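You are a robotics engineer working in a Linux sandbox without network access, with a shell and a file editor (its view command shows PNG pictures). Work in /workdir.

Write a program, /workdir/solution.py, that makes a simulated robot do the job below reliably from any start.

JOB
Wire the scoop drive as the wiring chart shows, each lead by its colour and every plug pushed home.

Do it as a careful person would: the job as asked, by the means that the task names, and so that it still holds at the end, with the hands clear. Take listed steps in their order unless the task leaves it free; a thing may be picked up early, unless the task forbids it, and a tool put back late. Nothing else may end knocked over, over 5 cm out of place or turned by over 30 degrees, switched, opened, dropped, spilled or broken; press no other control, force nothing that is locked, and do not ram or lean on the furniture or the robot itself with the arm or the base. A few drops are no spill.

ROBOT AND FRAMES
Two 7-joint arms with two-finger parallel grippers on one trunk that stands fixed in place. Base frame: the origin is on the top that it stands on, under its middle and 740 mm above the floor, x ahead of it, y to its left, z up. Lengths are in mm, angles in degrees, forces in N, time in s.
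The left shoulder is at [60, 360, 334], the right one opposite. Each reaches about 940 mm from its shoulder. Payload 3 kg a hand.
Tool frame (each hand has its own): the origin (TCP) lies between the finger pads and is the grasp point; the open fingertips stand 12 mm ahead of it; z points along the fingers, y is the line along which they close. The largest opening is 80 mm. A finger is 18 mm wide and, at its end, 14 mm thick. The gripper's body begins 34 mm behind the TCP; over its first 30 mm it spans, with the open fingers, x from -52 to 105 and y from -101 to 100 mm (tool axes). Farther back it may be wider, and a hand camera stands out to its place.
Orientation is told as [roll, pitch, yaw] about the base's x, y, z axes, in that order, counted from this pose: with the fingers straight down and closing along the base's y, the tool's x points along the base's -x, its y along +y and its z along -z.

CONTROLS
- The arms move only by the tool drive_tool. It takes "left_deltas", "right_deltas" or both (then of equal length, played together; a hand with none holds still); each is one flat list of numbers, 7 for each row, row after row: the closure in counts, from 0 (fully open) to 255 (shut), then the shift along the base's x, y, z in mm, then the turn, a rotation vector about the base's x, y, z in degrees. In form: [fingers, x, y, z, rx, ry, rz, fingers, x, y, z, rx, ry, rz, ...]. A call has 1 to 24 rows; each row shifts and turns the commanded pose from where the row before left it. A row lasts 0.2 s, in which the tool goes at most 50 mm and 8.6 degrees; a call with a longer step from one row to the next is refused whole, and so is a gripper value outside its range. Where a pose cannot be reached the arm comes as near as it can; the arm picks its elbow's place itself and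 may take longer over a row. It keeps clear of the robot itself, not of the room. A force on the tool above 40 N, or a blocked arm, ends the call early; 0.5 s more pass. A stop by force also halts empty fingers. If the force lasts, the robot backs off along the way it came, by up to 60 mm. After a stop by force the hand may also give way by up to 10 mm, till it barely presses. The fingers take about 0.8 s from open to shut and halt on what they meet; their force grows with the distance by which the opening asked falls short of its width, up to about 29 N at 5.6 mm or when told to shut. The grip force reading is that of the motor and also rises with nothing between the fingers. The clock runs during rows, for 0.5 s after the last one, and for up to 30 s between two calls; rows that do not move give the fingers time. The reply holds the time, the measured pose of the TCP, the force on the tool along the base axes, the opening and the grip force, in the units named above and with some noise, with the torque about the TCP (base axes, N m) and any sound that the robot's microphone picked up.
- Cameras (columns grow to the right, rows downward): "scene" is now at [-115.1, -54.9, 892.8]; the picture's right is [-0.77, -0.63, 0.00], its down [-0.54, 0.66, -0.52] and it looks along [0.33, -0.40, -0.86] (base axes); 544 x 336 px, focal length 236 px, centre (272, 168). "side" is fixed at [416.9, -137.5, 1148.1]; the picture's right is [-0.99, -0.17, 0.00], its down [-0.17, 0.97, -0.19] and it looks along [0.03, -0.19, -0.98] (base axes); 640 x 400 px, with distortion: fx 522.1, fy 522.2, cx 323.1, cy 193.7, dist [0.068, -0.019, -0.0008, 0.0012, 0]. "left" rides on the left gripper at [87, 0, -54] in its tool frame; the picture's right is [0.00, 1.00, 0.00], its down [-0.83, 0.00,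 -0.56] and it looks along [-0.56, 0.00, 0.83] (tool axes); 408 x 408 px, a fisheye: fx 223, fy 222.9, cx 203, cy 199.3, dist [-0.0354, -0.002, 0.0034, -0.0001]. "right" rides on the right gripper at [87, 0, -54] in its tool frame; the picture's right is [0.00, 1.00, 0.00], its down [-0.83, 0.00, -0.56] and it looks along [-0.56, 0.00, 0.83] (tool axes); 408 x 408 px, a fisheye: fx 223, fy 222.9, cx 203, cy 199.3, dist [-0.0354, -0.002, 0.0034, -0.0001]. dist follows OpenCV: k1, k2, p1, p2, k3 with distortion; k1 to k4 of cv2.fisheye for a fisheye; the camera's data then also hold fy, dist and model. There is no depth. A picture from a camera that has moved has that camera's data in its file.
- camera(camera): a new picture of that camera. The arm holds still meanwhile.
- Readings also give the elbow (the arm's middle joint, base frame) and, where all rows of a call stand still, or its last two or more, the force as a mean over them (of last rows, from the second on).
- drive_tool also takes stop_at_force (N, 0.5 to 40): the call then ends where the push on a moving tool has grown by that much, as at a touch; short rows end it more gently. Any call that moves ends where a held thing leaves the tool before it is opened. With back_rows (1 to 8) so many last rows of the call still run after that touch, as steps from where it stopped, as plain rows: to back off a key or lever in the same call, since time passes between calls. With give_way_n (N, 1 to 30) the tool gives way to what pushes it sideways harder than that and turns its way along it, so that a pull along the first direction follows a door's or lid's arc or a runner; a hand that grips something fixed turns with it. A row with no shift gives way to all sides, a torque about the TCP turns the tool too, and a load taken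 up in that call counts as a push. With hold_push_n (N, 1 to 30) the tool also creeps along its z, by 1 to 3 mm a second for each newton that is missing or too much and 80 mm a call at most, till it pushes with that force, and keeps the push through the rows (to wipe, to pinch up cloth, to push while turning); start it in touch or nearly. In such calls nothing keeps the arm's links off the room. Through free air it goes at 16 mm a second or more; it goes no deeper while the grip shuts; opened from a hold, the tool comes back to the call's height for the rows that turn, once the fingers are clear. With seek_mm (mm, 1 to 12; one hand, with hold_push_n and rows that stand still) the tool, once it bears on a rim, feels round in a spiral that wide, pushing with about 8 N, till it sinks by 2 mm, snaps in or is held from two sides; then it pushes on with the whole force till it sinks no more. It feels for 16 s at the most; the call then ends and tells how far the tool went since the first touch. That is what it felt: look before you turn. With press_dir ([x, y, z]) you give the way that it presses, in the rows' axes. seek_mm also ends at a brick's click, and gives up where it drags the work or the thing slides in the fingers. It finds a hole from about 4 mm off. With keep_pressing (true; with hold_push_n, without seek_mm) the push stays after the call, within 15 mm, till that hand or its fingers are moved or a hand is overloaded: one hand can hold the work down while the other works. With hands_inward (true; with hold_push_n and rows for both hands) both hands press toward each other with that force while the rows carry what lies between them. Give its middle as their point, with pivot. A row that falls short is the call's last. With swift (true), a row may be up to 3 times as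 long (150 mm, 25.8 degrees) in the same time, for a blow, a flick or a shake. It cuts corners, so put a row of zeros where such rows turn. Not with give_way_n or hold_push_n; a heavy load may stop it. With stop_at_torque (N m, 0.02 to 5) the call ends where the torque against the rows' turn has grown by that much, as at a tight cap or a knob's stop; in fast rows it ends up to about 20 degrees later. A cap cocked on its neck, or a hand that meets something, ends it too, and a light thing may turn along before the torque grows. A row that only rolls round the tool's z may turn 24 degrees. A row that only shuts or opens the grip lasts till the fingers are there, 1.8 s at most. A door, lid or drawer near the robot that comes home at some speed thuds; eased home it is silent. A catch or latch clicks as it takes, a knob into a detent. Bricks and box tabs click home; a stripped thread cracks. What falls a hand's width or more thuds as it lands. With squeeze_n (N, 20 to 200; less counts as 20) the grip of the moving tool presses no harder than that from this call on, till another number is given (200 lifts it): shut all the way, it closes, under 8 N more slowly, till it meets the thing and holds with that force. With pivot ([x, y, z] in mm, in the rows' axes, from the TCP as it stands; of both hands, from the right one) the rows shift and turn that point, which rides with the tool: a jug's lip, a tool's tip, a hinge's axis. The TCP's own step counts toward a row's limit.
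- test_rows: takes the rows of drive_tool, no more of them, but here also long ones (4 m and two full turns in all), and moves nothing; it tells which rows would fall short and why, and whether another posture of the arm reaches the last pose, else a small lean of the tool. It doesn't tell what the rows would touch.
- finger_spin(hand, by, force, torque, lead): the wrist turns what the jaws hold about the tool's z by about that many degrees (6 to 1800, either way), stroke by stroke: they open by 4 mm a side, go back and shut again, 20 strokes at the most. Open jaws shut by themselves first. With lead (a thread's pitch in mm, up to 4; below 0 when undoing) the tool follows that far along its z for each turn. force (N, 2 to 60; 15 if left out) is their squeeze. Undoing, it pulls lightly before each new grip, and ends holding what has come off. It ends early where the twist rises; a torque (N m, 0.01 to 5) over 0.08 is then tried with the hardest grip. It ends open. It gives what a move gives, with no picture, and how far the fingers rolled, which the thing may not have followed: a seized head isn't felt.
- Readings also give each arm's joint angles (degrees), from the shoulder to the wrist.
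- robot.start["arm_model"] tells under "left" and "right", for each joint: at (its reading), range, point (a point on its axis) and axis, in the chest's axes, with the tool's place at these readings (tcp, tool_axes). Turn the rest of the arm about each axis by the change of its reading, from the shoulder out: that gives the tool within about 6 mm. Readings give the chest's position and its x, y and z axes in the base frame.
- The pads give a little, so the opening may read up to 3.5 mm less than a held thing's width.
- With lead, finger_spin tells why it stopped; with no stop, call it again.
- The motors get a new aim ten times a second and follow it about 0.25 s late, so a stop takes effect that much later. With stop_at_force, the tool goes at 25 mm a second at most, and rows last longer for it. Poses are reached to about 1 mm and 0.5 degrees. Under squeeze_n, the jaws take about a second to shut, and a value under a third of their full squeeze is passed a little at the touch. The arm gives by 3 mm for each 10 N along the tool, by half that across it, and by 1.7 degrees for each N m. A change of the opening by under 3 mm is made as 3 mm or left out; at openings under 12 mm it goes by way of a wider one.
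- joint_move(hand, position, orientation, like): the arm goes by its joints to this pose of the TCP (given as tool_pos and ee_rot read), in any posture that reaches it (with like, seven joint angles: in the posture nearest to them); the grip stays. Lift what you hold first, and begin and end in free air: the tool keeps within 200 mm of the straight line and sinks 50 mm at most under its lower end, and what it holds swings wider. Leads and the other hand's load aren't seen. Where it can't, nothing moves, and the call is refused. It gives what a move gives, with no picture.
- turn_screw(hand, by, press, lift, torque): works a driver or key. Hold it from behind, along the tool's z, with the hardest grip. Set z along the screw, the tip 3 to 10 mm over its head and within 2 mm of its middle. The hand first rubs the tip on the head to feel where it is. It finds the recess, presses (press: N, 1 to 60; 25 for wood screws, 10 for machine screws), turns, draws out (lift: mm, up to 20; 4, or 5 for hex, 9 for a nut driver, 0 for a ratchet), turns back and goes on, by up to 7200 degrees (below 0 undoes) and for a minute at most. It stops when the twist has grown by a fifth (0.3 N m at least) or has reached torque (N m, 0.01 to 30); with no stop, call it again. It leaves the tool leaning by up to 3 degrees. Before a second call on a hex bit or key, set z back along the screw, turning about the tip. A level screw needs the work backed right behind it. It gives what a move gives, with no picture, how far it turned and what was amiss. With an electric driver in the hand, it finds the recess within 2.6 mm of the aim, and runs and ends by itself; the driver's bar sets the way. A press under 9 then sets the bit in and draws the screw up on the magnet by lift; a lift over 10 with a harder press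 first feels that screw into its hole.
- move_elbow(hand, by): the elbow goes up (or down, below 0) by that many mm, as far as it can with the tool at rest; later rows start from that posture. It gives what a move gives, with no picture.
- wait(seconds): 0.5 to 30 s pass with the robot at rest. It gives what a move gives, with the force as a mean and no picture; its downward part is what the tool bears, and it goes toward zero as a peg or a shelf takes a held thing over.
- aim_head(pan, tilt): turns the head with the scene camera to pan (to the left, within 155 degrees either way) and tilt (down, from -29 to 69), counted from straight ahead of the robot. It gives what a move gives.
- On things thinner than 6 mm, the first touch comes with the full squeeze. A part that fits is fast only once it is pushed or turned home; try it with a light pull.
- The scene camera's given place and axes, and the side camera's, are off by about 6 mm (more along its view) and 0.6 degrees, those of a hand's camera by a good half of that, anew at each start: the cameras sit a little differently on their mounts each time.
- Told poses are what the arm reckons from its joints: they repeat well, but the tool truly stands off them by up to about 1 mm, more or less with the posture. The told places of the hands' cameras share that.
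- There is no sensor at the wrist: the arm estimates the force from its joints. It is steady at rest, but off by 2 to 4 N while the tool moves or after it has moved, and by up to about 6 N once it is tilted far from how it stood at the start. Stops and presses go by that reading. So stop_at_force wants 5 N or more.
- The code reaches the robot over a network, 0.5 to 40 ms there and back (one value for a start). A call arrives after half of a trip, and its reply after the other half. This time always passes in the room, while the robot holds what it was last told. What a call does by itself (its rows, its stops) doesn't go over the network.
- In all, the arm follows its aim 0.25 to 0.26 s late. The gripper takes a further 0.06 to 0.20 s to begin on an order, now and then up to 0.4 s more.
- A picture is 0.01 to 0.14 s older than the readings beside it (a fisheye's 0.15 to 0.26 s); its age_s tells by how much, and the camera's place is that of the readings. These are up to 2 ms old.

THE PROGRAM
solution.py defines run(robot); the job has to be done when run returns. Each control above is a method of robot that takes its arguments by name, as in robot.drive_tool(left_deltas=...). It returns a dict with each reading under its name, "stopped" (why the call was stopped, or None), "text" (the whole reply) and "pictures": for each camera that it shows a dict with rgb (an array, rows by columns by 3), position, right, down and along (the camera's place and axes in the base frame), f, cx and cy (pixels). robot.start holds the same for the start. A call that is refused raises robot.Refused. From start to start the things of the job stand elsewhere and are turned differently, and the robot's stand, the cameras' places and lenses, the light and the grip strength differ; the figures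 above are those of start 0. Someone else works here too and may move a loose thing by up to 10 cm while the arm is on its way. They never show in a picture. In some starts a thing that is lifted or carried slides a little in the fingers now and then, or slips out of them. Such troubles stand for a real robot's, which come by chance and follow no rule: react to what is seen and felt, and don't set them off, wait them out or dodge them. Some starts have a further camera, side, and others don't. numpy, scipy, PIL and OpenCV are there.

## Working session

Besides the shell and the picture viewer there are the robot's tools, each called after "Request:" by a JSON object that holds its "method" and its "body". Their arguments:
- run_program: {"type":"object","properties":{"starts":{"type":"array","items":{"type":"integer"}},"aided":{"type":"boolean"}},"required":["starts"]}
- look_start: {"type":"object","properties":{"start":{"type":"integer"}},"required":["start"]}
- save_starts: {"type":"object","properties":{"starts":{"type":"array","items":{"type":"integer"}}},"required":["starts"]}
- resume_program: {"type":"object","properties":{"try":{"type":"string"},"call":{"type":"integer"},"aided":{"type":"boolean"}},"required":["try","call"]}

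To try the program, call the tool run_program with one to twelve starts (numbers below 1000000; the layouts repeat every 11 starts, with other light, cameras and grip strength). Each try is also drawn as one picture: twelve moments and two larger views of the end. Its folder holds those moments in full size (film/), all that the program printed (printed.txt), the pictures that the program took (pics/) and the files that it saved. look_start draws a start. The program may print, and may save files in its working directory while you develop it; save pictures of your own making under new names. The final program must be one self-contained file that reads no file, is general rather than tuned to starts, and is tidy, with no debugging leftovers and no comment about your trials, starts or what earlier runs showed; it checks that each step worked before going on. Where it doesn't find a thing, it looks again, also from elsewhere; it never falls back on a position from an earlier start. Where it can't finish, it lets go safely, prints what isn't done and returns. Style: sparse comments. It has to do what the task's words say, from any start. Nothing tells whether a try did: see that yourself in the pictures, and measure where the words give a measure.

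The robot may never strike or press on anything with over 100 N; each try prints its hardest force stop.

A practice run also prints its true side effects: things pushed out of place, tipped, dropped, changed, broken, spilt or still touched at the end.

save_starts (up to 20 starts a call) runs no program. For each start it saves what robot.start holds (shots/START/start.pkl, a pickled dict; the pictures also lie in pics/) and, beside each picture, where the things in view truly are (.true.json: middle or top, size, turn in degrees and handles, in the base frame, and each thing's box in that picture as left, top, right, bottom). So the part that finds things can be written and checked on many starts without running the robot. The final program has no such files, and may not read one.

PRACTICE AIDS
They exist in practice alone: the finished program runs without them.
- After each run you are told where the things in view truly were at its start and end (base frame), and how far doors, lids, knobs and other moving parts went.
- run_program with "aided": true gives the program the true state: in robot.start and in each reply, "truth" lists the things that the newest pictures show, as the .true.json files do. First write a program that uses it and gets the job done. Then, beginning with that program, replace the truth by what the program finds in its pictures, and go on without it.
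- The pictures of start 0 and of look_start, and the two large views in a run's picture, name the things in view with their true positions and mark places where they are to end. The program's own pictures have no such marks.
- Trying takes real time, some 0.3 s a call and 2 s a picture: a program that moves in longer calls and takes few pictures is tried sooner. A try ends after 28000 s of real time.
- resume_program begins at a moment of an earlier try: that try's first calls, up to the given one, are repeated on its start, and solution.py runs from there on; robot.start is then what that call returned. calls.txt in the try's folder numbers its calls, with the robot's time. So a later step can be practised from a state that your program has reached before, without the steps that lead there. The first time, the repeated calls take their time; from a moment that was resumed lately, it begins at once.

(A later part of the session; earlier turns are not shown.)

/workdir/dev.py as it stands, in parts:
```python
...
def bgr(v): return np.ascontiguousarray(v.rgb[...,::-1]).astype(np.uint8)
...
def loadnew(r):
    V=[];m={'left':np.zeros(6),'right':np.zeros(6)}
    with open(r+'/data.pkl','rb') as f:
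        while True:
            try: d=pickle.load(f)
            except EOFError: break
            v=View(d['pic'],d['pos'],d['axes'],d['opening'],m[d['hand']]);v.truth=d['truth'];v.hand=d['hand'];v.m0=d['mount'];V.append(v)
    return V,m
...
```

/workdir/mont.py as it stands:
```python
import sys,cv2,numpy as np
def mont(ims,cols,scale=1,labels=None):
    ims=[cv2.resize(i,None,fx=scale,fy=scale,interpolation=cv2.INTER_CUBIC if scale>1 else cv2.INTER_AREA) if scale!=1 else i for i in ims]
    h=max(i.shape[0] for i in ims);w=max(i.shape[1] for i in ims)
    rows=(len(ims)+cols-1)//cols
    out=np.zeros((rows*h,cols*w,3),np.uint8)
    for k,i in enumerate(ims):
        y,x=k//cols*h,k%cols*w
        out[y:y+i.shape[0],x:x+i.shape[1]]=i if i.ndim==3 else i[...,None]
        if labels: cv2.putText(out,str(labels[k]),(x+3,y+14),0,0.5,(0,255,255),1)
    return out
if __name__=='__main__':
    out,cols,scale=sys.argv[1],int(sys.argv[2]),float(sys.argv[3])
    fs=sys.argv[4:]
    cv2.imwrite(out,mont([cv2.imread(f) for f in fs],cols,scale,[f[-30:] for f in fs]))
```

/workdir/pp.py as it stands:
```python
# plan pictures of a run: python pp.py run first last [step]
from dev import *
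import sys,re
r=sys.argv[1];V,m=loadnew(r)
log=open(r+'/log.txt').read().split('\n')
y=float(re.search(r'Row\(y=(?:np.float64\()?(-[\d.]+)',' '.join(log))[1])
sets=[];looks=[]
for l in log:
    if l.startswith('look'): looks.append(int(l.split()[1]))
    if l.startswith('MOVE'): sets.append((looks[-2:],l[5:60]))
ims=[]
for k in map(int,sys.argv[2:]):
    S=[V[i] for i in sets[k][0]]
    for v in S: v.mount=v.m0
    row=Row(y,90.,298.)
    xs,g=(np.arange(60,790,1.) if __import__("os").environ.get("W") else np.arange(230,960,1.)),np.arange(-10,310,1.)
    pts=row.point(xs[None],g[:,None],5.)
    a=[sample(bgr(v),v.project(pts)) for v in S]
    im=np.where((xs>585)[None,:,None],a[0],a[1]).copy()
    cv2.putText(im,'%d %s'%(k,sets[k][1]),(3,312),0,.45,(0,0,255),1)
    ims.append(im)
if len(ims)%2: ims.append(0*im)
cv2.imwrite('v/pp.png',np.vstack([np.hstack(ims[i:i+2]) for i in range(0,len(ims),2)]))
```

Request:
{"method": "run_program", "body": {"starts": [155,166,177,151,162,146,147,148,149,150,152,153]}}

```text
start 155: the program ran to its end; ended at 709 s after 373 calls; force stops 0; side effects: none; picture: runs/042_start155/film.png
truly, at the start (base frame, mm): red lead middle [356.0, -360.0, 3.0]; red plug middle [207.0, -410.0, 7.0], turned 109.0 degrees; red plug middle [505.0, -310.0, 7.0], turned -71.0 degrees; orange lead middle [451.0, -242.0, 3.0]; orange plug middle [297.0, -274.0, 7.0], turned 102.0 degrees; orange plug middle [604.0, -211.0, 7.0], turned -78.0 degrees; black lead middle [670.0, -196.0, 3.0]; black plug middle [488.0, -211.0, 6.0], turned 95.0 degrees; black plug middle [853.0, -180.0, 6.0], turned -85.0 degrees; green lead middle [726.0, -285.0, 3.0]; green plug middle [541.0, -259.0, 6.0], turned 82.0 degrees; green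 plug middle [910.0, -310.0, 6.0], turned -98.0 degrees; blue lead middle [603.0, -378.0, 3.0]; blue plug middle [375.0, -398.0, 7.0], turned 95.0 degrees; blue plug middle [830.0, -358.0, 7.0], turned -85.0 degrees; wiring chart middle [512.0, 37.0, 140.0], turned 1.0 degrees
truly, at the end (base frame, mm): red lead middle [256.0, -247.0, 27.0]; red plug middle [190.0, -164.0, 34.0], turned 0.0 degrees; red plug middle [302.0, -164.0, 35.0], turned -1.0 degrees; orange lead middle [405.0, -247.0, 24.0]; orange plug middle [368.0, -164.0, 34.0], turned 0.0 degrees; orange plug middle [465.0, -164.0, 34.0], turned -1.0 degrees; black lead middle [619.0, -249.0, 18.0]; black plug middle [515.0, -163.0, 34.0], turned 0.0 degrees; black plug middle [712.0, -163.0, 34.0], turned 0.0 degrees; green lead middle [666.0, -249.0, 21.0]; green plug middle [565.0, -164.0, 34.0], turned 0.0 degrees; green plug middle [778.0, -164.0, 34.0], turned -1.0 degrees; blue lead middle [757.0, -263.0, 17.0]; blue plug middle [615.0, -162.0, 34.0], turned 0.0 degrees; blue plug middle [890.0, -162.0, 34.0], turned 0.0 degrees; wiring chart middle [512.0, 37.0, 140.0], turned 1.0 degrees
truly, parts that move: stapler arm turns from 0 (shut) to 9 (open) degrees: -0 at the start, -0 to -0 on the way, -0 at the end

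start 166: the program ran to its end; ended at 806 s after 425 calls; force stops 0; side effects: none; picture: runs/042_start166/film.png
truly, at the start (base frame, mm): red lead middle [356.0, -360.0, 3.0]; red plug middle [207.0, -410.0, 7.0], turned 109.0 degrees; red plug middle [505.0, -310.0, 7.0], turned -71.0 degrees; orange lead middle [451.0, -242.0, 3.0]; orange plug middle [297.0, -274.0, 7.0], turned 102.0 degrees; orange plug middle [604.0, -211.0, 7.0], turned -78.0 degrees; black lead middle [670.0, -196.0, 3.0]; black plug middle [488.0, -211.0, 6.0], turned 95.0 degrees; black plug middle [853.0, -180.0, 6.0], turned -85.0 degrees; green lead middle [726.0, -285.0, 3.0]; green plug middle [541.0, -259.0, 6.0], turned 82.0 degrees; green plug middle [910.0, -310.0, 6.0], turned -98.0 degrees; blue lead middle [603.0, -378.0, 3.0]; blue plug middle [375.0, -398.0, 7.0], turned 95.0 degrees; blue plug middle [830.0, -358.0, 7.0], turned -85.0 degrees; wiring chart middle [512.0, 37.0, 140.0], turned 1.0 degrees
truly, at the end (base frame, mm): red lead middle [256.0, -247.0, 24.0]; red plug middle [190.0, -164.0, 34.0], turned 0.0 degrees; red plug middle [302.0, -164.0, 34.0], turned 0.0 degrees; orange lead middle [405.0, -245.0, 23.0]; orange plug middle [368.0, -164.0, 34.0], turned -1.0 degrees; orange plug middle [465.0, -164.0, 34.0], turned 0.0 degrees; black lead middle [607.0, -248.0, 21.0]; black plug middle [515.0, -163.0, 34.0], turned -180.0 degrees; black plug middle [712.0, -163.0, 34.0], turned 180.0 degrees; green lead middle [666.0, -249.0, 20.0]; green plug middle [565.0, -164.0, 34.0], turned 0.0 degrees; green plug middle [778.0, -164.0, 34.0], turned 0.0 degrees; blue lead middle [757.0, -263.0, 17.0]; blue plug middle [615.0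, -162.0, 34.0], turned 0.0 degrees; blue plug middle [890.0, -162.0, 34.0], turned 0.0 degrees; wiring chart middle [512.0, 37.0, 140.0], turned 1.0 degrees
truly, parts that move: stapler arm turns from 0 (shut) to 9 (open) degrees: -0 at the start, -0 to -0 on the way, -0 at the end

start 177: the program ran to its end; ended at 720 s after 383 calls; force stops 0; side effects: none; picture: runs/042_start177/film.png
truly, at the start (base frame, mm): red lead middle [356.0, -360.0, 3.0]; red plug middle [207.0, -410.0, 7.0], turned 109.0 degrees; red plug middle [505.0, -310.0, 7.0], turned -71.0 degrees; orange lead middle [451.0, -242.0, 3.0]; orange plug middle [297.0, -274.0, 7.0], turned 102.0 degrees; orange plug middle [604.0, -211.0, 7.0], turned -78.0 degrees; black lead middle [670.0, -196.0, 3.0]; black plug middle [488.0, -211.0, 6.0], turned 95.0 degrees; black plug middle [853.0, -180.0, 6.0], turned -85.0 degrees; green lead middle [726.0, -285.0, 3.0]; green plug middle [541.0, -259.0, 6.0], turned 82.0 degrees; green plug middle [910.0, -310.0, 6.0], turned -98.0 degrees; blue lead middle [603.0, -378.0, 3.0]; blue plug middle [375.0, -398.0, 7.0], turned 95.0 degrees; blue plug middle [830.0, -358.0, 7.0], turned -85.0 degrees; wiring chart middle [512.0, 37.0, 140.0], turned 1.0 degrees
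truly, at the end (base frame, mm): red lead middle [256.0, -247.0, 25.0]; red plug middle [190.0, -164.0, 34.0], turned 0.0 degrees; red plug middle [302.0, -164.0, 34.0], turned 0.0 degrees; orange lead middle [407.0, -248.0, 25.0]; orange plug middle [368.0, -164.0, 34.0], turned 0.0 degrees; orange plug middle [465.0, -164.0, 34.0], turned 0.0 degrees; black lead middle [619.0, -249.0, 18.0]; black plug middle [515.0, -163.0, 34.0], turned 0.0 degrees; black plug middle [712.0, -163.0, 34.0], turned 0.0 degrees; green lead middle [666.0, -250.0, 21.0]; green plug middle [565.0, -164.0, 34.0], turned 0.0 degrees; green plug middle [778.0, -164.0, 34.0], turned 0.0 degrees; blue lead middle [757.0, -263.0, 17.0]; blue plug middle [615.0, -162.0, 34.0], turned 0.0 degrees; blue plug middle [890.0, -162.0, 34.0], turned 0.0 degrees; wiring chart middle [512.0, 37.0, 140.0], turned 1.0 degrees
truly, parts that move: stapler arm turns from 0 (shut) to 9 (open) degrees: -0 at the start, -0 to -0 on the way, -0 at the end

start 151: the program ran to its end; ended at 742 s after 382 calls; force stops 0; side effects: none; picture: runs/042_start151/film.png
truly, at the start (base frame, mm): red lead middle [167.0, -197.0, 3.0]; red plug middle [9.0, -203.0, 7.0], turned 92.0 degrees; red plug middle [324.0, -197.0, 7.0], turned -93.0 degrees; orange lead middle [241.0, -249.0, 4.0]; orange plug middle [106.0, -181.0, 11.0], turned 52.0 degrees; orange plug middle [395.0, -260.0, 7.0], turned -81.0 degrees; black lead middle [702.0, -258.0, 3.0]; black plug middle [519.0, -259.0, 6.0], turned 90.0 degrees; black plug middle [885.0, -258.0, 6.0], turned -90.0 degrees; green lead middle [636.0, -361.0, 3.0]; green plug middle [452.0, -332.0, 6.0], turned 81.0 degrees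; green plug middle [821.0, -389.0, 6.0], turned -99.0 degrees; blue lead middle [473.0, -371.0, 3.0]; blue plug middle [245.0, -355.0, 7.0], turned 86.0 degrees; blue plug middle [701.0, -387.0, 7.0], turned -94.0 degrees; wiring chart middle [490.0, 34.0, 140.0], turned 0.0 degrees
truly, at the end (base frame, mm): red lead middle [206.0, -247.0, 25.0]; red plug middle [140.0, -164.0, 34.0], turned 0.0 degrees; red plug middle [252.0, -164.0, 34.0], turned 0.0 degrees; orange lead middle [358.0, -248.0, 21.0]; orange plug middle [318.0, -164.0, 33.0], turned 1.0 degrees; orange plug middle [415.0, -164.0, 34.0], turned 0.0 degrees; black lead middle [569.0, -249.0, 18.0]; black plug middle [465.0, -163.0, 34.0], turned 0.0 degrees; black plug middle [662.0, -163.0, 34.0], turned 0.0 degrees; green lead middle [616.0, -249.0, 20.0]; green plug middle [515.0, -164.0, 34.0], turned 1.0 degrees; green plug middle [728.0, -164.0, 34.0], turned 0.0 degrees; blue lead middle [708.0, -263.0, 17.0]; blue plug middle [565.0, -162.0, 34.0], turned 0.0 degrees; blue plug middle [840.0, -162.0, 34.0], turned 0.0 degrees; wiring chart middle [490.0, 34.0, 140.0], turned 0.0 degrees
truly, parts that move: stapler arm turns from 0 (shut) to 9 (open) degrees: -0 at the start, -0 to -0 on the way, -0 at the end

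start 162: the program ran to its end; ended at 649 s after 348 calls; force stops 0; side effects: none; picture: runs/042_start162/film.png
truly, at the start (base frame, mm): red lead middle [167.0, -197.0, 3.0]; red plug middle [9.0, -203.0, 7.0], turned 92.0 degrees; red plug middle [324.0, -197.0, 7.0], turned -93.0 degrees; orange lead middle [241.0, -249.0, 4.0]; orange plug middle [106.0, -181.0, 11.0], turned 52.0 degrees; orange plug middle [395.0, -260.0, 7.0], turned -81.0 degrees; black lead middle [702.0, -258.0, 3.0]; black plug middle [519.0, -259.0, 6.0], turned 90.0 degrees; black plug middle [885.0, -258.0, 6.0], turned -90.0 degrees; green lead middle [636.0, -361.0, 3.0]; green plug middle [452.0, -332.0, 6.0], turned 81.0 degrees; green plug middle [821.0, -389.0, 6.0], turned -99.0 degrees; blue lead middle [473.0, -371.0, 3.0]; blue plug middle [245.0, -355.0, 7.0], turned 86.0 degrees; blue plug middle [701.0, -387.0, 7.0], turned -94.0 degrees; wiring chart middle [490.0, 34.0, 140.0], turned 0.0 degrees
truly, at the end (base frame, mm): red lead middle [206.0, -247.0, 25.0]; red plug middle [140.0, -164.0, 34.0], turned 0.0 degrees; red plug middle [252.0, -164.0, 34.0], turned 0.0 degrees; orange lead middle [357.0, -248.0, 25.0]; orange plug middle [318.0, -164.0, 34.0], turned 0.0 degrees; orange plug middle [415.0, -164.0, 34.0], turned 0.0 degrees; black lead middle [569.0, -249.0, 18.0]; black plug middle [465.0, -163.0, 34.0], turned 0.0 degrees; black plug middle [662.0, -163.0, 34.0], turned 0.0 degrees; green lead middle [616.0, -249.0, 20.0]; green plug middle [515.0, -164.0, 34.0], turned 0.0 degrees; green plug middle [728.0, -164.0, 34.0], turned 0.0 degrees; blue lead middle [707.0, -263.0, 17.0]; blue plug middle [565.0, -162.0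, 34.0], turned 0.0 degrees; blue plug middle [840.0, -162.0, 34.0], turned 0.0 degrees; wiring chart middle [490.0, 34.0, 140.0], turned 0.0 degrees
truly, parts that move: stapler arm turns from 0 (shut) to 9 (open) degrees: -0 at the start, -0 to -0 on the way, -0 at the end

start 146: the program ran to its end; ended at 639 s after 341 calls; force stops 0; side effects: none; picture: runs/042_start146/film.png
truly, at the start (base frame, mm): red lead middle [149.0, -214.0, 5.0]; red plug middle [-9.0, -205.0, 7.0], turned 88.0 degrees; red plug middle [305.0, -214.0, 7.0], turned -92.0 degrees; orange lead middle [276.0, -245.0, 3.0]; orange plug middle [127.0, -197.0, 7.0], turned 72.0 degrees; orange plug middle [425.0, -294.0, 7.0], turned -108.0 degrees; black lead middle [739.0, -240.0, 3.0]; black plug middle [556.0, -257.0, 6.0], turned 92.0 degrees; black plug middle [918.0, -205.0, 6.0], turned -77.0 degrees; green lead middle [601.0, -279.0, 3.0]; green plug middle [420.0, -231.0, 6.0], turned 75.0 degrees; green plug middle [781.0, -328.0, 6.0], turned -105.0 degrees; blue lead middle [429.0, -367.0, 3.0]; blue plug middle [201.0, -371.0, 7.0], turned 91.0 degrees; blue plug middle [658.0, -362.0, 7.0], turned -89.0 degrees; wiring chart middle [518.0, 38.0, 140.0], turned 0.0 degrees
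truly, at the end (base frame, mm): red lead middle [205.0, -247.0, 26.0]; red plug middle [140.0, -164.0, 34.0], turned 0.0 degrees; red plug middle [252.0, -164.0, 34.0], turned 0.0 degrees; orange lead middle [357.0, -247.0, 23.0]; orange plug middle [318.0, -164.0, 34.0], turned 0.0 degrees; orange plug middle [415.0, -164.0, 33.0], turned 0.0 degrees; black lead middle [569.0, -249.0, 18.0]; black plug middle [465.0, -163.0, 34.0], turned 0.0 degrees; black plug middle [662.0, -163.0, 34.0], turned 0.0 degrees; green lead middle [616.0, -249.0, 20.0]; green plug middle [515.0, -164.0, 34.0], turned 0.0 degrees; green plug middle [728.0, -164.0, 34.0], turned 0.0 degrees; blue lead middle [707.0, -263.0, 17.0]; blue plug middle [565.0, -162.0, 34.0], turned 0.0 degrees; blue plug middle [840.0, -162.0, 34.0], turned 0.0 degrees; wiring chart middle [518.0, 38.0, 140.0], turned 0.0 degrees
truly, parts that move: stapler arm turns from 0 (shut) to 9 (open) degrees: -0 at the start, -0 to -0 on the way, -0 at the end

start 147: the program ran to its end; ended at 695 s after 377 calls; force stops 0; side effects: none; picture: runs/042_start147/film.png
truly, at the start (base frame, mm): red lead middle [155.0, -218.0, 3.0]; red plug middle [-1.0, -204.0, 7.0], turned 85.0 degrees; red plug middle [311.0, -232.0, 7.0], turned -95.0 degrees; orange lead middle [295.0, -206.0, 3.0]; orange plug middle [140.0, -182.0, 7.0], turned 81.0 degrees; orange plug middle [450.0, -229.0, 7.0], turned -99.0 degrees; black lead middle [706.0, -210.0, 3.0]; black plug middle [524.0, -214.0, 6.0], turned 91.0 degrees; black plug middle [889.0, -206.0, 6.0], turned -89.0 degrees; green lead middle [645.0, -357.0, 4.0]; green plug middle [463.0, -321.0, 6.0], turned 80.0 degrees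; green plug middle [825.0, -402.0, 6.0], turned -105.0 degrees; blue lead middle [444.0, -360.0, 3.0]; blue plug middle [219.0, -398.0, 7.0], turned 101.0 degrees; blue plug middle [663.0, -304.0, 7.0], turned -74.0 degrees; wiring chart middle [490.0, 34.0, 140.0], turned 0.0 degrees
truly, at the end (base frame, mm): red lead middle [206.0, -247.0, 26.0]; red plug middle [140.0, -164.0, 34.0], turned 0.0 degrees; red plug middle [252.0, -164.0, 34.0], turned 0.0 degrees; orange lead middle [359.0, -248.0, 25.0]; orange plug middle [318.0, -165.0, 34.0], turned 1.0 degrees; orange plug middle [415.0, -164.0, 34.0], turned 0.0 degrees; black lead middle [568.0, -249.0, 18.0]; black plug middle [465.0, -163.0, 34.0], turned 0.0 degrees; black plug middle [662.0, -163.0, 34.0], turned 0.0 degrees; green lead middle [616.0, -249.0, 20.0]; green plug middle [515.0, -164.0, 34.0], turned 0.0 degrees; green plug middle [728.0, -164.0, 34.0], turned 0.0 degrees; blue lead middle [707.0, -263.0, 17.0]; blue plug middle [565.0, -162.0, 34.0], turned 0.0 degrees; blue plug middle [840.0, -162.0, 34.0], turned 0.0 degrees; wiring chart middle [490.0, 34.0, 140.0], turned 0.0 degrees
truly, parts that move: stapler arm turns from 0 (shut) to 9 (open) degrees: -0 at the start, -0 to -0 on the way, -0 at the end

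start 148: the program ran to its end; ended at 627 s after 333 calls; force stops 0; side effects: none; picture: runs/042_start148/film.png
truly, at the start (base frame, mm): red lead middle [317.0, -265.0, 3.0]; red plug middle [166.0, -308.0, 7.0], turned 106.0 degrees; red plug middle [468.0, -223.0, 7.0], turned -74.0 degrees; orange lead middle [262.0, -187.0, 3.0]; orange plug middle [106.0, -193.0, 7.0], turned 92.0 degrees; orange plug middle [419.0, -181.0, 7.0], turned -88.0 degrees; black lead middle [627.0, -354.0, 3.0]; black plug middle [444.0, -347.0, 6.0], turned 88.0 degrees; black plug middle [810.0, -363.0, 6.0], turned -93.0 degrees; green lead middle [742.0, -323.0, 4.0]; green plug middle [563.0, -372.0, 6.0], turned 105.0 degrees; green plug middle [922.0, -275.0, 6.0], turned -75.0 degrees; blue lead middle [421.0, -386.0, 3.0]; blue plug middle [193.0, -393.0, 7.0], turned 92.0 degrees; blue plug middle [649.0, -379.0, 7.0], turned -88.0 degrees; wiring chart middle [490.0, 34.0, 140.0], turned 0.0 degrees
truly, at the end (base frame, mm): red lead middle [206.0, -247.0, 26.0]; red plug middle [140.0, -164.0, 34.0], turned 0.0 degrees; red plug middle [252.0, -164.0, 34.0], turned 0.0 degrees; orange lead middle [360.0, -248.0, 25.0]; orange plug middle [318.0, -164.0, 34.0], turned 1.0 degrees; orange plug middle [415.0, -165.0, 35.0], turned 0.0 degrees; black lead middle [569.0, -249.0, 19.0]; black plug middle [465.0, -163.0, 34.0], turned 0.0 degrees; black plug middle [662.0, -163.0, 34.0], turned 0.0 degrees; green lead middle [615.0, -248.0, 20.0]; green plug middle [515.0, -164.0, 34.0], turned 0.0 degrees; green plug middle [728.0, -164.0, 34.0], turned 0.0 degrees; blue lead middle [706.0, -263.0, 17.0]; blue plug middle [565.0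, -162.0, 34.0], turned 0.0 degrees; blue plug middle [840.0, -162.0, 34.0], turned 0.0 degrees; wiring chart middle [490.0, 34.0, 140.0], turned 0.0 degrees
truly, parts that move: stapler arm turns from 0 (shut) to 9 (open) degrees: -0 at the start, -0 to -0 on the way, -0 at the end

start 149: the program ran to its end; ended at 810 s after 409 calls; force stops 0; side effects: none; picture: runs/042_start149/film.png
truly, at the start (base frame, mm): red lead middle [337.0, -374.0, 3.0]; red plug middle [181.0, -389.0, 7.0], turned 96.0 degrees; red plug middle [493.0, -358.0, 7.0], turned -84.0 degrees; orange lead middle [297.0, -218.0, 3.0]; orange plug middle [145.0, -254.0, 7.0], turned 103.0 degrees; orange plug middle [450.0, -182.0, 7.0], turned -77.0 degrees; black lead middle [743.0, -238.0, 3.0]; black plug middle [562.0, -264.0, 6.0], turned 98.0 degrees; black plug middle [924.0, -213.0, 6.0], turned -82.0 degrees; green lead middle [678.0, -307.0, 3.0]; green plug middle [492.0, -307.0, 6.0], turned 90.0 degrees; green plug middle [865.0, -307.0, 6.0], turned -90.0 degrees; blue lead middle [538.0, -409.0, 3.0]; blue plug middle [310.0, -400.0, 7.0], turned 88.0 degrees; blue plug middle [766.0, -418.0, 7.0], turned -92.0 degrees; wiring chart middle [490.0, 34.0, 140.0], turned 0.0 degrees
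truly, at the end (base frame, mm): red lead middle [206.0, -247.0, 26.0]; red plug middle [140.0, -164.0, 34.0], turned 0.0 degrees; red plug middle [252.0, -164.0, 35.0], turned 0.0 degrees; orange lead middle [358.0, -248.0, 26.0]; orange plug middle [318.0, -164.0, 34.0], turned 0.0 degrees; orange plug middle [415.0, -165.0, 35.0], turned 0.0 degrees; black lead middle [568.0, -249.0, 18.0]; black plug middle [465.0, -163.0, 34.0], turned 0.0 degrees; black plug middle [662.0, -163.0, 34.0], turned 0.0 degrees; green lead middle [617.0, -249.0, 20.0]; green plug middle [515.0, -164.0, 34.0], turned 0.0 degrees; green plug middle [728.0, -164.0, 34.0], turned 0.0 degrees; blue lead middle [707.0, -263.0, 17.0]; blue plug middle [565.0, -162.0, 34.0], turned 0.0 degrees; blue plug middle [840.0, -162.0, 34.0], turned 0.0 degrees; wiring chart middle [490.0, 34.0, 140.0], turned 0.0 degrees
truly, parts that move: stapler arm turns from 0 (shut) to 9 (open) degrees: -0 at the start, -0 to -0 on the way, -0 at the end

start 150: the program ran to its end; ended at 1065 s after 592 calls; force stops 0; side effects: none; picture: runs/042_start150/film.png
truly, at the start (base frame, mm): red lead middle [355.0, -390.0, 5.0]; red plug middle [199.0, -375.0, 7.0], turned 82.0 degrees; red plug middle [510.0, -418.0, 7.0], turned -98.0 degrees; orange lead middle [341.0, -207.0, 3.0]; orange plug middle [185.0, -192.0, 7.0], turned 85.0 degrees; orange plug middle [497.0, -222.0, 7.0], turned -95.0 degrees; black lead middle [624.0, -271.0, 3.0]; black plug middle [441.0, -259.0, 6.0], turned 86.0 degrees; black plug middle [806.0, -284.0, 6.0], turned -94.0 degrees; green lead middle [657.0, -191.0, 3.0]; green plug middle [471.0, -187.0, 6.0], turned 89.0 degrees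; green plug middle [844.0, -195.0, 6.0], turned -91.0 degrees; blue lead middle [494.0, -401.0, 3.0]; blue plug middle [266.0, -386.0, 7.0], turned 86.0 degrees; blue plug middle [722.0, -415.0, 7.0], turned -94.0 degrees; wiring chart middle [490.0, 34.0, 140.0], turned 0.0 degrees
truly, at the end (base frame, mm): red lead middle [209.0, -248.0, 26.0]; red plug middle [140.0, -164.0, 34.0], turned 0.0 degrees; red plug middle [252.0, -164.0, 34.0], turned 0.0 degrees; orange lead middle [357.0, -248.0, 25.0]; orange plug middle [318.0, -164.0, 34.0], turned 0.0 degrees; orange plug middle [415.0, -164.0, 34.0], turned 0.0 degrees; black lead middle [299.0, -66.0, 70.0]; black plug middle [228.0, -178.0, 19.0], turned 155.0 degrees; black plug middle [320.0, 86.0, 34.0], turned 12.0 degrees; green lead middle [616.0, -249.0, 19.0]; green plug middle [515.0, -164.0, 34.0], turned 0.0 degrees; green plug middle [728.0, -164.0, 34.0], turned 0.0 degrees; blue lead middle [707.0, -263.0, 17.0]; blue plug middle [565.0, -162.0, 34.0], turned 0.0 degrees; blue plug middle [840.0, -162.0, 34.0], turned 0.0 degrees; mailer leaflet middle [493.0, 256.0, 133.0], turned 180.0 degrees
truly, parts that move: stapler arm turns from 0 (shut) to 9 (open) degrees: -0 at the start, -0 to -0 on the way, -0 at the end
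Not done: plugs that are not home: black, black

start 152: the program ran to its end; ended at 560 s after 309 calls; force stops 0; side effects: none; picture: runs/042_start152/film.png
truly, at the start (base frame, mm): red lead middle [184.0, -250.0, 3.0]; red plug middle [32.0, -212.0, 7.0], turned 76.0 degrees; red plug middle [336.0, -289.0, 7.0], turned -104.0 degrees; orange lead middle [277.0, -238.0, 3.0]; orange plug middle [122.0, -215.0, 7.0], turned 82.0 degrees; orange plug middle [432.0, -260.0, 7.0], turned -98.0 degrees; black lead middle [630.0, -272.0, 3.0]; black plug middle [451.0, -312.0, 6.0], turned 103.0 degrees; black plug middle [808.0, -231.0, 6.0], turned -77.0 degrees; green lead middle [743.0, -297.0, 3.0]; green plug middle [557.0, -305.0, 6.0], turned 92.0 degrees; green plug middle [930.0, -290.0, 6.0], turned -88.0 degrees; blue lead middle [564.0, -387.0, 3.0]; blue plug middle [336.0, -406.0, 7.0], turned 95.0 degrees; blue plug middle [792.0, -369.0, 7.0], turned -85.0 degrees; wiring chart middle [490.0, 34.0, 140.0], turned 0.0 degrees
truly, at the end (base frame, mm): red lead middle [206.0, -247.0, 26.0]; red plug middle [140.0, -164.0, 34.0], turned 0.0 degrees; red plug middle [252.0, -164.0, 34.0], turned 0.0 degrees; orange lead middle [357.0, -248.0, 25.0]; orange plug middle [318.0, -164.0, 34.0], turned 0.0 degrees; orange plug middle [415.0, -164.0, 34.0], turned 0.0 degrees; black lead middle [569.0, -249.0, 18.0]; black plug middle [465.0, -163.0, 34.0], turned 0.0 degrees; black plug middle [662.0, -163.0, 34.0], turned 0.0 degrees; green lead middle [616.0, -249.0, 22.0]; green plug middle [515.0, -165.0, 35.0], turned 1.0 degrees; green plug middle [728.0, -164.0, 34.0], turned 0.0 degrees; blue lead middle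 [707.0, -263.0, 17.0]; blue plug middle [565.0, -162.0, 34.0], turned 0.0 degrees; blue plug middle [840.0, -162.0, 34.0], turned 0.0 degrees; wiring chart middle [490.0, 34.0, 140.0], turned 0.0 degrees
truly, parts that move: stapler arm turns from 0 (shut) to 9 (open) degrees: -0 at the start, -0 to -0 on the way, -0 at the end

start 153: the program ran to its end; ended at 682 s after 360 calls; force stops 0; side effects: none; picture: runs/042_start153/film.png
truly, at the start (base frame, mm): red lead middle [146.0, -203.0, 5.0]; red plug middle [-11.0, -181.0, 7.0], turned 85.0 degrees; red plug middle [301.0, -210.0, 7.0], turned -95.0 degrees; orange lead middle [282.0, -247.0, 3.0]; orange plug middle [135.0, -191.0, 7.0], turned 69.0 degrees; orange plug middle [429.0, -302.0, 7.0], turned -111.0 degrees; black lead middle [588.0, -251.0, 3.0]; black plug middle [405.0, -249.0, 6.0], turned 89.0 degrees; black plug middle [771.0, -253.0, 6.0], turned -91.0 degrees; green lead middle [723.0, -314.0, 3.0]; green plug middle [541.0, -354.0, 6.0], turned 103.0 degrees; green plug middle [905.0, -273.0, 6.0], turned -77.0 degrees; blue lead middle [564.0, -390.0, 3.0]; blue plug middle [336.0, -368.0, 7.0], turned 84.0 degrees; blue plug middle [791.0, -413.0, 7.0], turned -96.0 degrees; wiring chart middle [495.0, 35.0, 140.0], turned 1.0 degrees
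truly, at the end (base frame, mm): red lead middle [205.0, -247.0, 27.0]; red plug middle [140.0, -164.0, 34.0], turned 0.0 degrees; red plug middle [252.0, -164.0, 34.0], turned 0.0 degrees; orange lead middle [358.0, -248.0, 24.0]; orange plug middle [318.0, -164.0, 34.0], turned 0.0 degrees; orange plug middle [415.0, -164.0, 34.0], turned 0.0 degrees; black lead middle [568.0, -249.0, 18.0]; black plug middle [465.0, -163.0, 34.0], turned 0.0 degrees; black plug middle [662.0, -163.0, 34.0], turned 0.0 degrees; green lead middle [616.0, -249.0, 20.0]; green plug middle [515.0, -164.0, 34.0], turned 0.0 degrees; green plug middle [728.0, -164.0, 34.0], turned 0.0 degrees; blue lead middle [707.0, -263.0, 17.0]; blue plug middle [565.0, -162.0, 34.0], turned 0.0 degrees; blue plug middle [840.0, -162.0, 34.0], turned 0.0 degrees; wiring chart middle [495.0, 35.0, 140.0], turned 1.0 degrees
truly, parts that move: stapler arm turns from 0 (shut) to 9 (open) degrees: -0 at the start, -0 to -0 on the way, -0 at the end
```

```bash
cd /workdir; ./lg.sh runs/042_start150 runs/042_start166 runs/042_start149; grep -c "leant\|hardest press" runs/042_*/log.txt | grep -v ":0"; grep -h -o "heard: [a-z, ]*" runs/042_*/log.txt | sort | uniq -c
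```

```text
== runs/042_start150
relocate black (443,109,177) s466 via (408,180,187) v7 |c 0.84 L2.2
relocate red (510,267,-5) s253 via (624,120,16) v-27 |c 0.70 L12.8
insert red (325,214,-163) leftR s142 via (325,214,197) v37 -> (368,141,6) |c 0.76 L3.9 |p0.3+
insert red (374,169,5) leftR s253 via (374,169,5) v15 |c 0.67 L12.2
SETBACK the arm fell short [249.3 -203. 47.2] 12.0 [82. 38. -10. 109. 4. 43. -21.]
insert red (348,142,26) leftR s253 via (348,142,26) v37 |c 0.70 L4.3
SETBACK the arm fell short [251.2 -202. 50.7] 12.0 [77. 37. -5. 109. 0. 44. -18.]
insert red (359,194,-6) leftR s253 via (359,194,-6) v50 |c 0.72 L0.8
SETBACK the arm fell short [250.5 -203.6 50.9] 12.0 [84. 37. -12. 109. 6. 43. -22.]
insert red (360,145,19) leftR s253 via (360,145,19) v19 |c 0.73 L1.9
SETBACK the arm fell short [251.1 -204.1 50. ] 12.0 [78. 37. -6. 109. 1. 44. -19.]
insert red (346,192,0) leftR s253 via (346,192,0) v29 |c 0.71 L1.0
SETBACK the arm fell short [250.3 -204.3 50.9] 12.0 [83. 37. -11. 109. 5. 43. -22.]
insert red (369,145,14) leftR s253 via (369,145,14) v38 |c 0.70 L3.4
SETBACK the arm fell short [250.9 -204.7 49.9] 12.0 [79. 37. -7. 109. 2. 43. -19.]
rake green (846,46,1) s729 via (846,120,0) v-64
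relocate green (829,121,-30) s729 via (876,216,-23) v-46 |c 0.69 L3.3
rake orange (499,69,-7) s416 via (500,144,0) v-31
relocate orange (474,140,-39) s416 via (792,228,-17) v-12 |c 0.70 L0.6
insert orange (501,117,157) s319 via (372,168,157) v48 -> (539,176,-5) |c 0.61 L1.7 |p4.8 NO |p-0.5+
insert orange (507,234,-28) s416 via (507,234,-28) v29 |c 0.70 L3.0 |p0.4+
insert green (536,137,-168) s516 via (536,137,167) v48 -> (792,197,-2) |c 0.63 L3.0 |p0.7+
insert green (784,219,-13) s729 via (784,219,-13) v29 |c 0.69 L3.0 |p-0.4+
insert blue (750,267,1) s841 via (744,120,16) v27 -> (481,201,173) |c 0.71 L2.6 |p0.7+
insert blue (496,228,-176) s566 via (496,228,184) v29 |c 0.67 L1.9 |p1.1+
rake red (347,193,0) s253 via (347,168,0) v10
insert red (355,162,14) leftR s253 via (355,162,14) v99 |c 0.70 L2.8 |p1.3+
INSPECT False [1:-1 1:-100 1:2 1:0 0:-100 0:-100 1:0 1:0 1:0 1:0]
INSPECT False [1:-1 1:-100 1:2 1:0 0:-100 0:-100 1:0 1:0 1:0 1:1]
END [black, black] t=1065 
== runs/042_start166
relocate red (505,162,20) s302 via (780,168,7) v-28 |c 0.66 L1.0
rake red (472,209,-171) s189 via (471,144,0) v4
relocate red (470,141,168) s189 via (408,144,176) v-8 |c 0.66 L2.1
insert red (405,144,177) leftR s189 via (312,156,177) v58 -> (414,147,4) |c 0.77 L1.5 |p4.3+
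relocate red (404,173,3) rightRC s302 via (420,144,365) v-49 |c 0.92 L39.6
SETBACK something is in the fingers way [350.1 -324.2 32.5] 20.0 [23. 11. -13. 165. 13. 17. -186.]
rake orange (603,62,13) s465 via (603,144,0) v-29
relocate green (540,147,170) s566 via (407,228,189) v-13 |c 0.56 L24.2
relocate black (500,93,150) rightC s516 via (468,144,195) v-46 |c 0.85 L3.0
relocate green (775,172,9) s778 via (876,144,10) v0 |c 0.73 L3.4
insert orange (298,125,-176) s368 via (298,125,179) v30 -> (594,128,10) |c 0.66 L0.1 |p4.2+
insert orange (600,125,-3) s465 via (600,125,-3) v30 |c 0.72 L0.7 |p3.2+
relocate red (390,190,-3) rightRC s302 via (420,156,362) v-34 |c 0.92 L56.6
insert red (421,154,4) s302 via (421,154,4) v50 |c 0.64 L0.7 |rim |p2.0+
rake black (756,49,12) s712 via (755,120,0) v-23
insert black (761,122,-11) s712 via (815,240,-11) v22 -> (486,121,168) |c 0.90 L2.1 |p1.0+
relocate black (467,114,148) rightC s516 via (456,144,171) v-21 |c 0.91 L5.5 |rim
insert black (455,145,168) s516 via (455,145,168) v39 |c 0.84 L2.6 |rim |p2.7+
insert green (508,214,-171) s566 via (564,120,175) v39 -> (850,145,12) |c 0.67 L7.8 |p2.5+
insert green (849,162,4) s778 via (849,162,4) v27 |c 0.73 L3.8 |p0.4+
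insert blue (827,209,-6) s890 via (696,132,13) v24 -> (525,179,168) |c 0.76 L2.1 |p5.7 NO |neck |k |p0.9+
insert blue (538,219,-174) s615 via (538,219,186) v29 |c 0.70 L1.2 |p2.0+
INSPECT False [1:2 1:1 1:2 1:1 1:0 1:0 1:0 1:0 1:0 1:0]
END [] t=806 
== runs/042_start149
relocate red (493,209,6) s251 via (684,192,5) v-31 |c 0.71 L1.2
rake red (373,224,-172) s139 via (373,192,0) v9
insert red (372,189,172) leftR s139 via (300,168,172) v49 -> (363,158,0) |c 0.74 L1.4 |p0.7+
rake red (346,206,-10) s251 via (346,180,0) v1
rake red (347,176,0) s251 via (347,156,0) v-1
insert red (348,149,12) leftR s251 via (348,149,12) v13 |c 0.67 L26.7 |p-0.1+
relocate green (492,158,179) s515 via (396,204,186) v1 |c 0.75 L10.1
rake orange (450,33,15) s415 via (450,120,0) v-27
relocate orange (454,123,-14) s415 via (672,204,-12) v3 |c 0.78 L0.8
insert orange (367,128,166) s318 via (348,120,165) v49 -> (539,171,-4) |c 0.75 L0.3 |p2.4+
rake orange (544,201,-30) s415 via (544,156,0) v-2
insert orange (541,164,-5) s415 via (541,164,-5) v9 |c 0.75 L22.9 |p2.3+
insert black (562,116,-172) s465 via (384,240,188) v5 -> (714,120,15) |c 0.89 L2.8 |p0.5+
relocate black (738,129,22) rightC s662 via (708,204,-8) v-38 |c 0.89 L3.7
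insert black (706,203,4) s662 via (706,203,4) v39 |c 0.77 L1.9 |p5.8 NO |p5.9 NO
SETBACK the plug did not click home [662.8 -181.8 50.5] 18.5 [4. 38. 11. 111. 14. 30. -90.]
insert black (717,146,22) s662 via (717,146,22) v49 |c 0.91 L2.5 |p0.2+
insert green (720,205,2) s728 via (720,205,2) v37 -> (450,187,179) |c 0.78 L3.4 |p0.5+
insert green (451,209,-171) s515 via (451,209,189) v29 |c 0.74 L2.6 |p1.3+
insert blue (741,263,-23) s840 via (741,263,-12) v29 -> (474,171,167) |c 0.79 L2.6 |p-0.2+
insert blue (483,200,-180) s565 via (483,200,180) v27 |c 0.74 L3.7 |p0.5+
INSPECT False [1:-1 1:0 1:1 1:0 1:0 1:0 1:0 1:0 1:0 1:1]
END [] t=810 
     14 heard: snap
    222 heard: snap 
      4 heard: thud
```

```bash
cd /workdir; awk '/MOVE insert red \(325/{f=1} f{print; n++} n>78{exit}' runs/042_start150/log.txt | grep -v "^   " | cut -c1-200; W=1 python pp.py runs/042_start150 1 2 3 4
```

```text
MOVE insert red (325,214,-163) leftR s142 via (325,214,197) v37 -> (368,141,6)
right 13 {} [ 450.9 -449.8  330.6] [0.4, -0.1, 0.0] 0.0 [-1.3, 3.0, 1.3] [-19. -26.   5. 145.   3.  61. -16.] None t=120 
jump right [ 209.3 -730.1  379.9] [-69. -28.   1. 140.   1.  68.  -1.] None t=122 
jump right [-170.6 -687.8  400. ] [-121.  -28.   -3.  137.   -2.   71.    1.] None t=124 
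left 14 {} [ 300.2 -260.   240.8] [-0.2, 9.9, -89.8] 80.0 [-3.3, 0.7, -4.6] [ 52.  33.  22.  86. -15.  73. -12.] None t=129 
refused
elbow left [ 299.9 -260.2  240.9] [ 52.  33.  22.  86. -15.  73. -12.] None t=130 left hand out of reach, approached as far as the arm can: row 1
elbow left [ 299.9 -260.2  240.9] [ 52.  33.  22.  86. -15.  73. -12.] None t=131 left hand out of reach, approached as far as the arm can: row 1
left 4 {} [ 330.2 -270.6   69.2] [0.2, 9.9, -90.3] 80.0 [-3.1, -1.0, -1.9] [ 54.  50.  18.  83. -21.  59. -11.] None t=133 
left 6 {} [ 330.2 -270.6   69.3] [0.2, 9.9, -90.3] 80.0 [-3.1, -1.0, -1.9] [ 54.  50.  18.  83. -21.  59. -11.] None t=134 
look 18
left 6 {} [ 330.2 -270.6   69.3] [0.2, 9.9, -90.3] 22.8 [-3.1, -1.0, -1.9] [ 54.  50.  18.  83. -21.  59. -11.] None t=137 
look 19
left 1 {} [ 329.6 -270.9  110.1] [0.3, 9.8, -90.3] 22.8 [-3.5, -0.1, -2.7] [ 53.  46.  19.  84. -20.  62. -12.] None t=139 
left 15 {} [ 328.9 -364.3  109.9] [0.1, 8.3, 17.0] 30.7 [-1.9, -2.7, -2.4] [64. 58.  6. 61.  4. 62. 83.] None t=142 
look 20
CLOSE [ 0.7 -1.4  0. ] -1 0.76 lit 3.9 
left 2 {} [ 328.6 -366.3   41. ] [-0.3, 8.1, 15.8] 20.7 [0.3, 0.0, -0.4] [65. 66.  6. 58.  3. 58. 81.] None t=143 
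left 1 {'stop_at_force': 12} [ 327.5 -364.8   16.1] [0.2, 7.7, 15.9] 20.7 [0.3, -0.3, -1.8] [65. 69.  6. 56.  3. 57. 81.] None t=145 
left 5 {} [ 327.5 -364.7   16. ] [0.2, 7.7, 15.9] 12.1 [0.3, -0.3, -1.8] [65. 69.  6. 56.  3. 57. 81.] None t=147 
left 7 {'hold_push_n': 21.0, 'press_dir': [-0.0, -0.0, -1.0]} [ 330.  -367.5   13.6] [-0.3, 8.3, 15.7] 12.2 [-3.2, 4.0, 18.2] [65. 70.  6. 54.  3. 57. 81.] None t=149 
level 4.0
free
left 4 {} [ 328.7 -364.7   29.5] [0.1, 8.0, 15.8] 12.1 [-2.1, 1.2, -3.9] [65. 67.  6. 57.  3. 57. 81.] None t=150 
left 3 {} [ 327.1 -363.4   75. ] [0.0, 7.9, 16.8] 12.1 [-3.0, 0.5, -3.6] [65. 61.  6. 61.  4. 59. 82.] None t=151 
test [ 141.9 -193.    39.4] left hand would fall short: row 2, 3, 4 (row 2: the arm would meet the robot's body; short by 31.0 mm and 15.0 degrees; another posture of the arm reaches the last pose)
test [ 141.9 -191.    39.5] every row is in reach
left 23 {} [ 142.3 -191.1   59.9] [-0.1, 10.4, -90.1] 12.2 [-4.3, -0.7, -4.9] [ 58.  34.  24. 116. -21.  45.   6.] None t=156 
left 3 {} [ 142.1 -191.    39.3] [-0.1, 10.4, -90.0] 12.2 [-3.6, -0.7, -3.7] [ 59.  37.  22. 116. -23.  43.   7.] None t=158 
angles [0.0, 2.5]
left 1 {} [ 142.1 -179.9   40.3] [0.1, 10.6, -89.6] 12.2 [-4.1, -0.3, -4.7] [ 59.  35.  22. 118. -23.  42.   8.] None t=158 
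left 10 {'hold_push_n': 26.0, 'press_dir': [-0.0014771145714850649, 0.9999989090656762, 0.0], 'seek_mm': 4} [ 139.9 -167.    41.6] [0.3, 8.2, -90.0] 12.1 [-3.4, -2.1, -1.7] [ 58.  33.  23. 122. -24.  
PUSH 26.0 4 0.3 t=162 the left tool went since the first touch: [-0.4, 8.1, 0.9] | heard: snap | stopped in row 10 (left hand)
left 3 {} [ 139.9 -167.    41.5] [0.3, 8.2, -90.0] 21.1 [-3.5, -1.0, -1.7] [ 58.  33.  23. 122. -24.  37.   8.] None t=163 
left 1 {} [ 139.4 -176.8   71.9] [0.3, 8.1, -90.0] 21.1 [-1.9, -0.4, -6.0] [ 57.  30.  24. 122. -21.  41.   7.] None t=164 
left 1 {} [ 140.1 -177.   109.5] [0.2, 8.1, -89.9] 21.1 [0.3, -1.0, -4.2] [ 55.  25.  27. 122. -18.  45.   4.] None t=165 
left 19 {} [450.3 150.  480.1] [0.0, 0.0, 0.2] 21.1 [-3.1, -0.7, -3.3] [ 20. -21.   7. 119.   3.  82.  26.] None t=169 
jump right [ 210.6 -729.8  379.4] [-69. -28.   1. 140.   1.  68.  -0.] None t=171 
jump right [ 450.3 -449.9  330.1] [-38. -28.  24. 145.  12.  62. -23.] None t=173 
right 15 {} [ 739.8 -319.6  239.5] [5.2, 10.1, 91.2] 0.0 [0.9, -0.5, 0.5] [-19.  36.  32.  85. -29.  73. -70.] None t=177 
look 21
jump right [ 740.2 -319.8  239.3] [  4.  32.   2.  86. -11.  68. -80.] None t=178 
right 9 {} [ 429.  -320.3  240. ] [10.1, 10.1, 92.0] 0.0 [-0.3, 2.8, -0.3] [  6. -17.   4. 150.  -9.  59. -76.] None t=181 
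look 22
MOVE insert red (374,169,5) leftR s253 via (374,169,5) v15 None
right 13 {} [ 450.2 -450.7  329.9] [0.0, -0.1, -0.5] 0.0 [0.4, 3.0, 1.2] [-14. -26.   1. 145.   0.  60. -13.] None t=192 
jump right [ 209.8 -729.7  380.3] [-69. -28.   1. 140.   0.  69.  -0.] None t=195 
jump right [-170.3 -688.1  399.4] [-122.  -28.   -3.  137.   -1.   72.    1.] None t=197 
left 14 {} [ 299.6 -261.   240.4] [0.0, 10.2, -90.4] 21.1 [-3.2, 0.0, -4.1] [ 51.  33.  24.  86. -17.  74. -12.] None t=200 
refused
elbow left [ 300.1 -260.3  240.4] [ 51.  33.  24.  86. -17.  74. -12.] None t=201 left hand out of reach, approached as far as the arm can: row 1
elbow left [ 300.1 -260.3  240.4] [ 51.  33.  24.  86. -17.  74. -12.] None t=202 left hand out of reach, approached as far as the arm can: row 1
left 13 {} [ 371.9 -319.9  109.6] [0.0, 8.0, -174.5] 31.1 [-1.1, 1.1, -3.1] [ 46.  54.  30.  75. -38.  57. -89.] None t=205 
jump left [ 371.9 -319.9  109.4] [  65.   50.    2.   77.  -11.   52. -101.] None t=206 
look 23
CLOSE [0.5 0.9 0. ] -2 0.67 lit 12.2 
left 2 {} [ 371.8 -319.6   40.7] [0.2, 8.3, -176.2] 21.1 [-2.0, 0.3, -2.3] [  65.   57.    2.   75.  -13.   46. -101.] None t=208 
left 1 {'stop_at_force': 12} [ 372.2 -318.3   17. ] [0.1, 8.2, -176.2] 21.2 [-4.3, 0.3, -2.9] [  65.   59.    2.   74.  -13.   44. -101.] None t=209 
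left 5 {} [ 372.3 -318.3   17.2] [-0.2, 7.9, -176.2] 12.1 [-3.7, 0.2, -2.7] [  65.   60.    2.   74.  -13.   45. -101.] None t=211 
left 7 {'hold_push_n': 21.0, 'press_dir': [-0.0, -0.0, -1.0]} [ 373.1 -320.2   16.8] [0.2, 8.0, -176.1] 12.1 [-6.0, 8.0, 19.9] [  65.   60.    2.   73.  -13.   45. -101.] None t=213 
level 0.8
free
left 4 {} [ 371.8 -317.6   31.9] [0.2, 8.0, -176.1] 12.1 [-3.1, -0.6, -3.5] [  65.   57.    3.   75.  -14.   45. -101.] None t=214 
left 3 {} [ 371.5 -320.1   75.9] [-0.5, 8.0, -175.2] 12.0 [-2.7, 0.0, -2.6] [  64.   53.    3.   76.  -13.   50. -100.] None t=215 
test [ 253.  -192.9   42.6] every row is in reach
left 11 {} [ 253.  -246.9   75. ] [0.2, 7.7, -89.8] 12.1 [-2.9, -1.1, -2.3] [ 80.  39.  -8. 100.   4.  48. -19.] None t=218 
left 7 {} [ 249.3 -203.    47.2] [0.1, 9.6, -90.5] 12.0 [-8.8, -25.9, -1.3] [ 82.  38. -10. 109.   4.  43. -21.] None t=220 
SETBACK the arm fell short [ 249.3 -203.    47.2] 12.0 [ 82.  38. -10. 109.   4.  43. -21.]
left 2 {} [ 252.3 -194.4  104.9] [-0.1, 10.1, -89.9] 12.1 [-2.4, -7.2, -4.0] [ 81.  30. -10. 111.   3.  49. -20.] None t=221 
test [ 345.5 -294.8   75. ] every row is in reach
left 14 {} [ 346.1 -293.7   34.7] [0.3, 8.8, -178.0] 12.0 [-4.2, -0.8, 1.6] [  66.   51.    2.   87.  -15.   39. -100.] None t=224 
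left 1 {'stop_at_force': 10} [ 345.2 -294.5   20.4] [0.1, 8.4, -178.6] 12.0 [-2.4, 0.1, -2.9] [  66.   53.    2.   86.  -15.   39. -100.] stopped in row 1 (left hand): the force on the tool changed by
left 3 {} [ 345.7 -293.7   20.5] [-0.2, 8.0, -178.6] 21.1 [-1.6, 0.1, -3.4] [  66.   53.    2.   86.  -15.   39. -100.] None t=227 
left 2 {} [ 346.3 -294.   109.9] [-0.2, 8.0, -178.6] 20.9 [-2.6, 0.3, -1.5] [  64.   43.    4.   89.  -14.   46. -102.] None t=228 
```

View /workdir/v/pp.png

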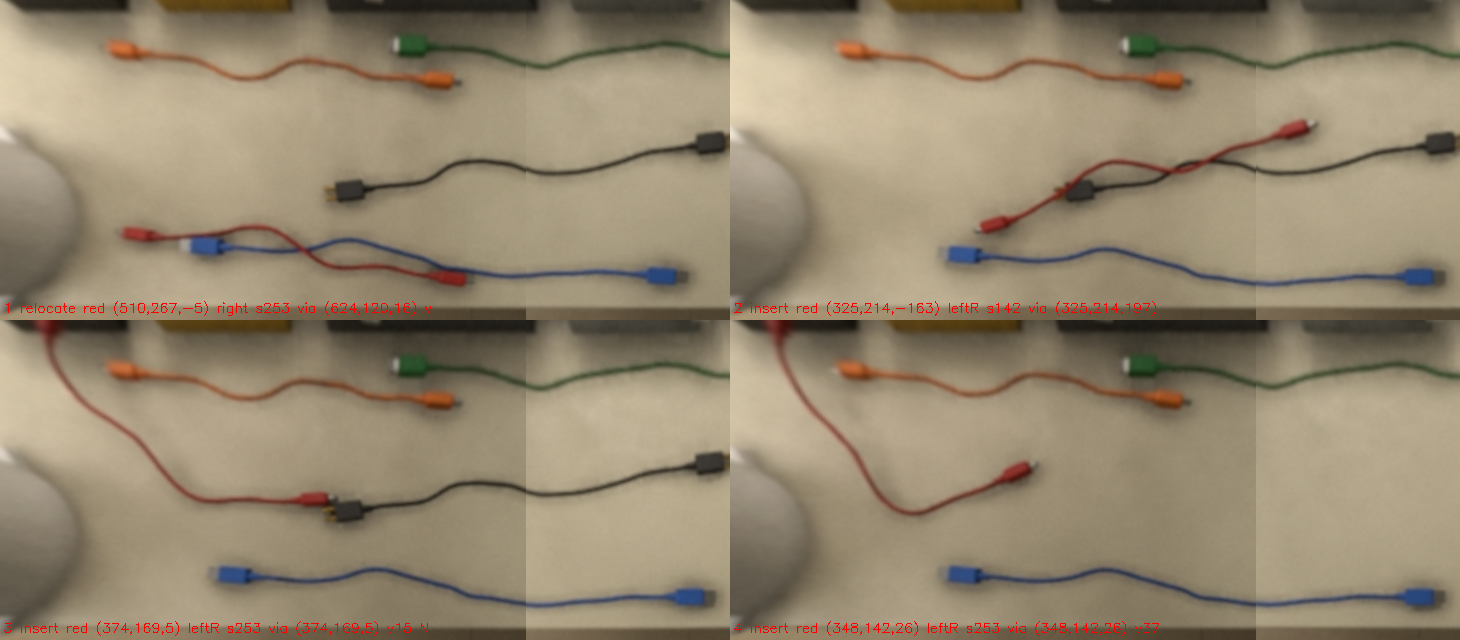

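```bash
cd /workdir; python - <<'P'
from dev import *
V,m=loadnew('runs/042_start150')
L=[k for k,v in enumerate(V) if v.hand=='left'];print(L)
ims=[]
for k in L[3:11]:
    im=bgr(V[k]).copy();cv2.putText(im,str(k),(5,20),0,.7,(0,0,255),2);ims.append(im)
while len(ims)%4: ims.append(0*ims[0])
cv2.imwrite('v/l150.png',np.vstack([np.hstack(ims[i:i+4]) for i in range(0,len(ims),4)]))
cv2.imwrite('v/l150b.png',np.hstack([cv2.resize(bgr(V[k])[170:340,110:300],None,fx=4,fy=4,interpolation=cv2.INTER_CUBIC) for k in L[3:5]]))
P
grep -n "thud" runs/042_*/log.txt | cut -c1-200
```

```text
[18, 19, 20, 23, 26, 29, 32, 35, 38, 71, 86, 87]
runs/042_start150/log.txt:234:left 14 {} [ 355.4 -345.4  109.1] [0.2, 8.1, 174.2] 30.0 [-2.8, 0.6, -3.2] [  50.   57.   28.   71.  -37.   57. -100.] None t=337 heard: thud
runs/042_start150/log.txt:301:left 16 {} [ 345.2 -341.6   32.8] [0.3, 8.7, 168.3] 12.0 [-2.1, 0.9, -1.1] [  63.   59.    8.   73.  -20.   44. -111.] None t=428 heard: thud
runs/042_start150/log.txt:397:left 16 {} [ 345.9 -340.2   33.1] [0.2, 9.0, 168.4] 12.0 [-3.6, -0.9, 2.1] [  64.   59.    7.   74.  -19.   44. -111.] None t=568 heard: thud
runs/042_start150/log.txt:699:left 14 {} [ 299.2 -259.2  238.7] [0.0, 10.0, -89.9] 30.0 [-0.7, 1.2, -2.8] [ 54.  32.  20.  87. -14.  73. -13.] None t=950 heard: thud
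```

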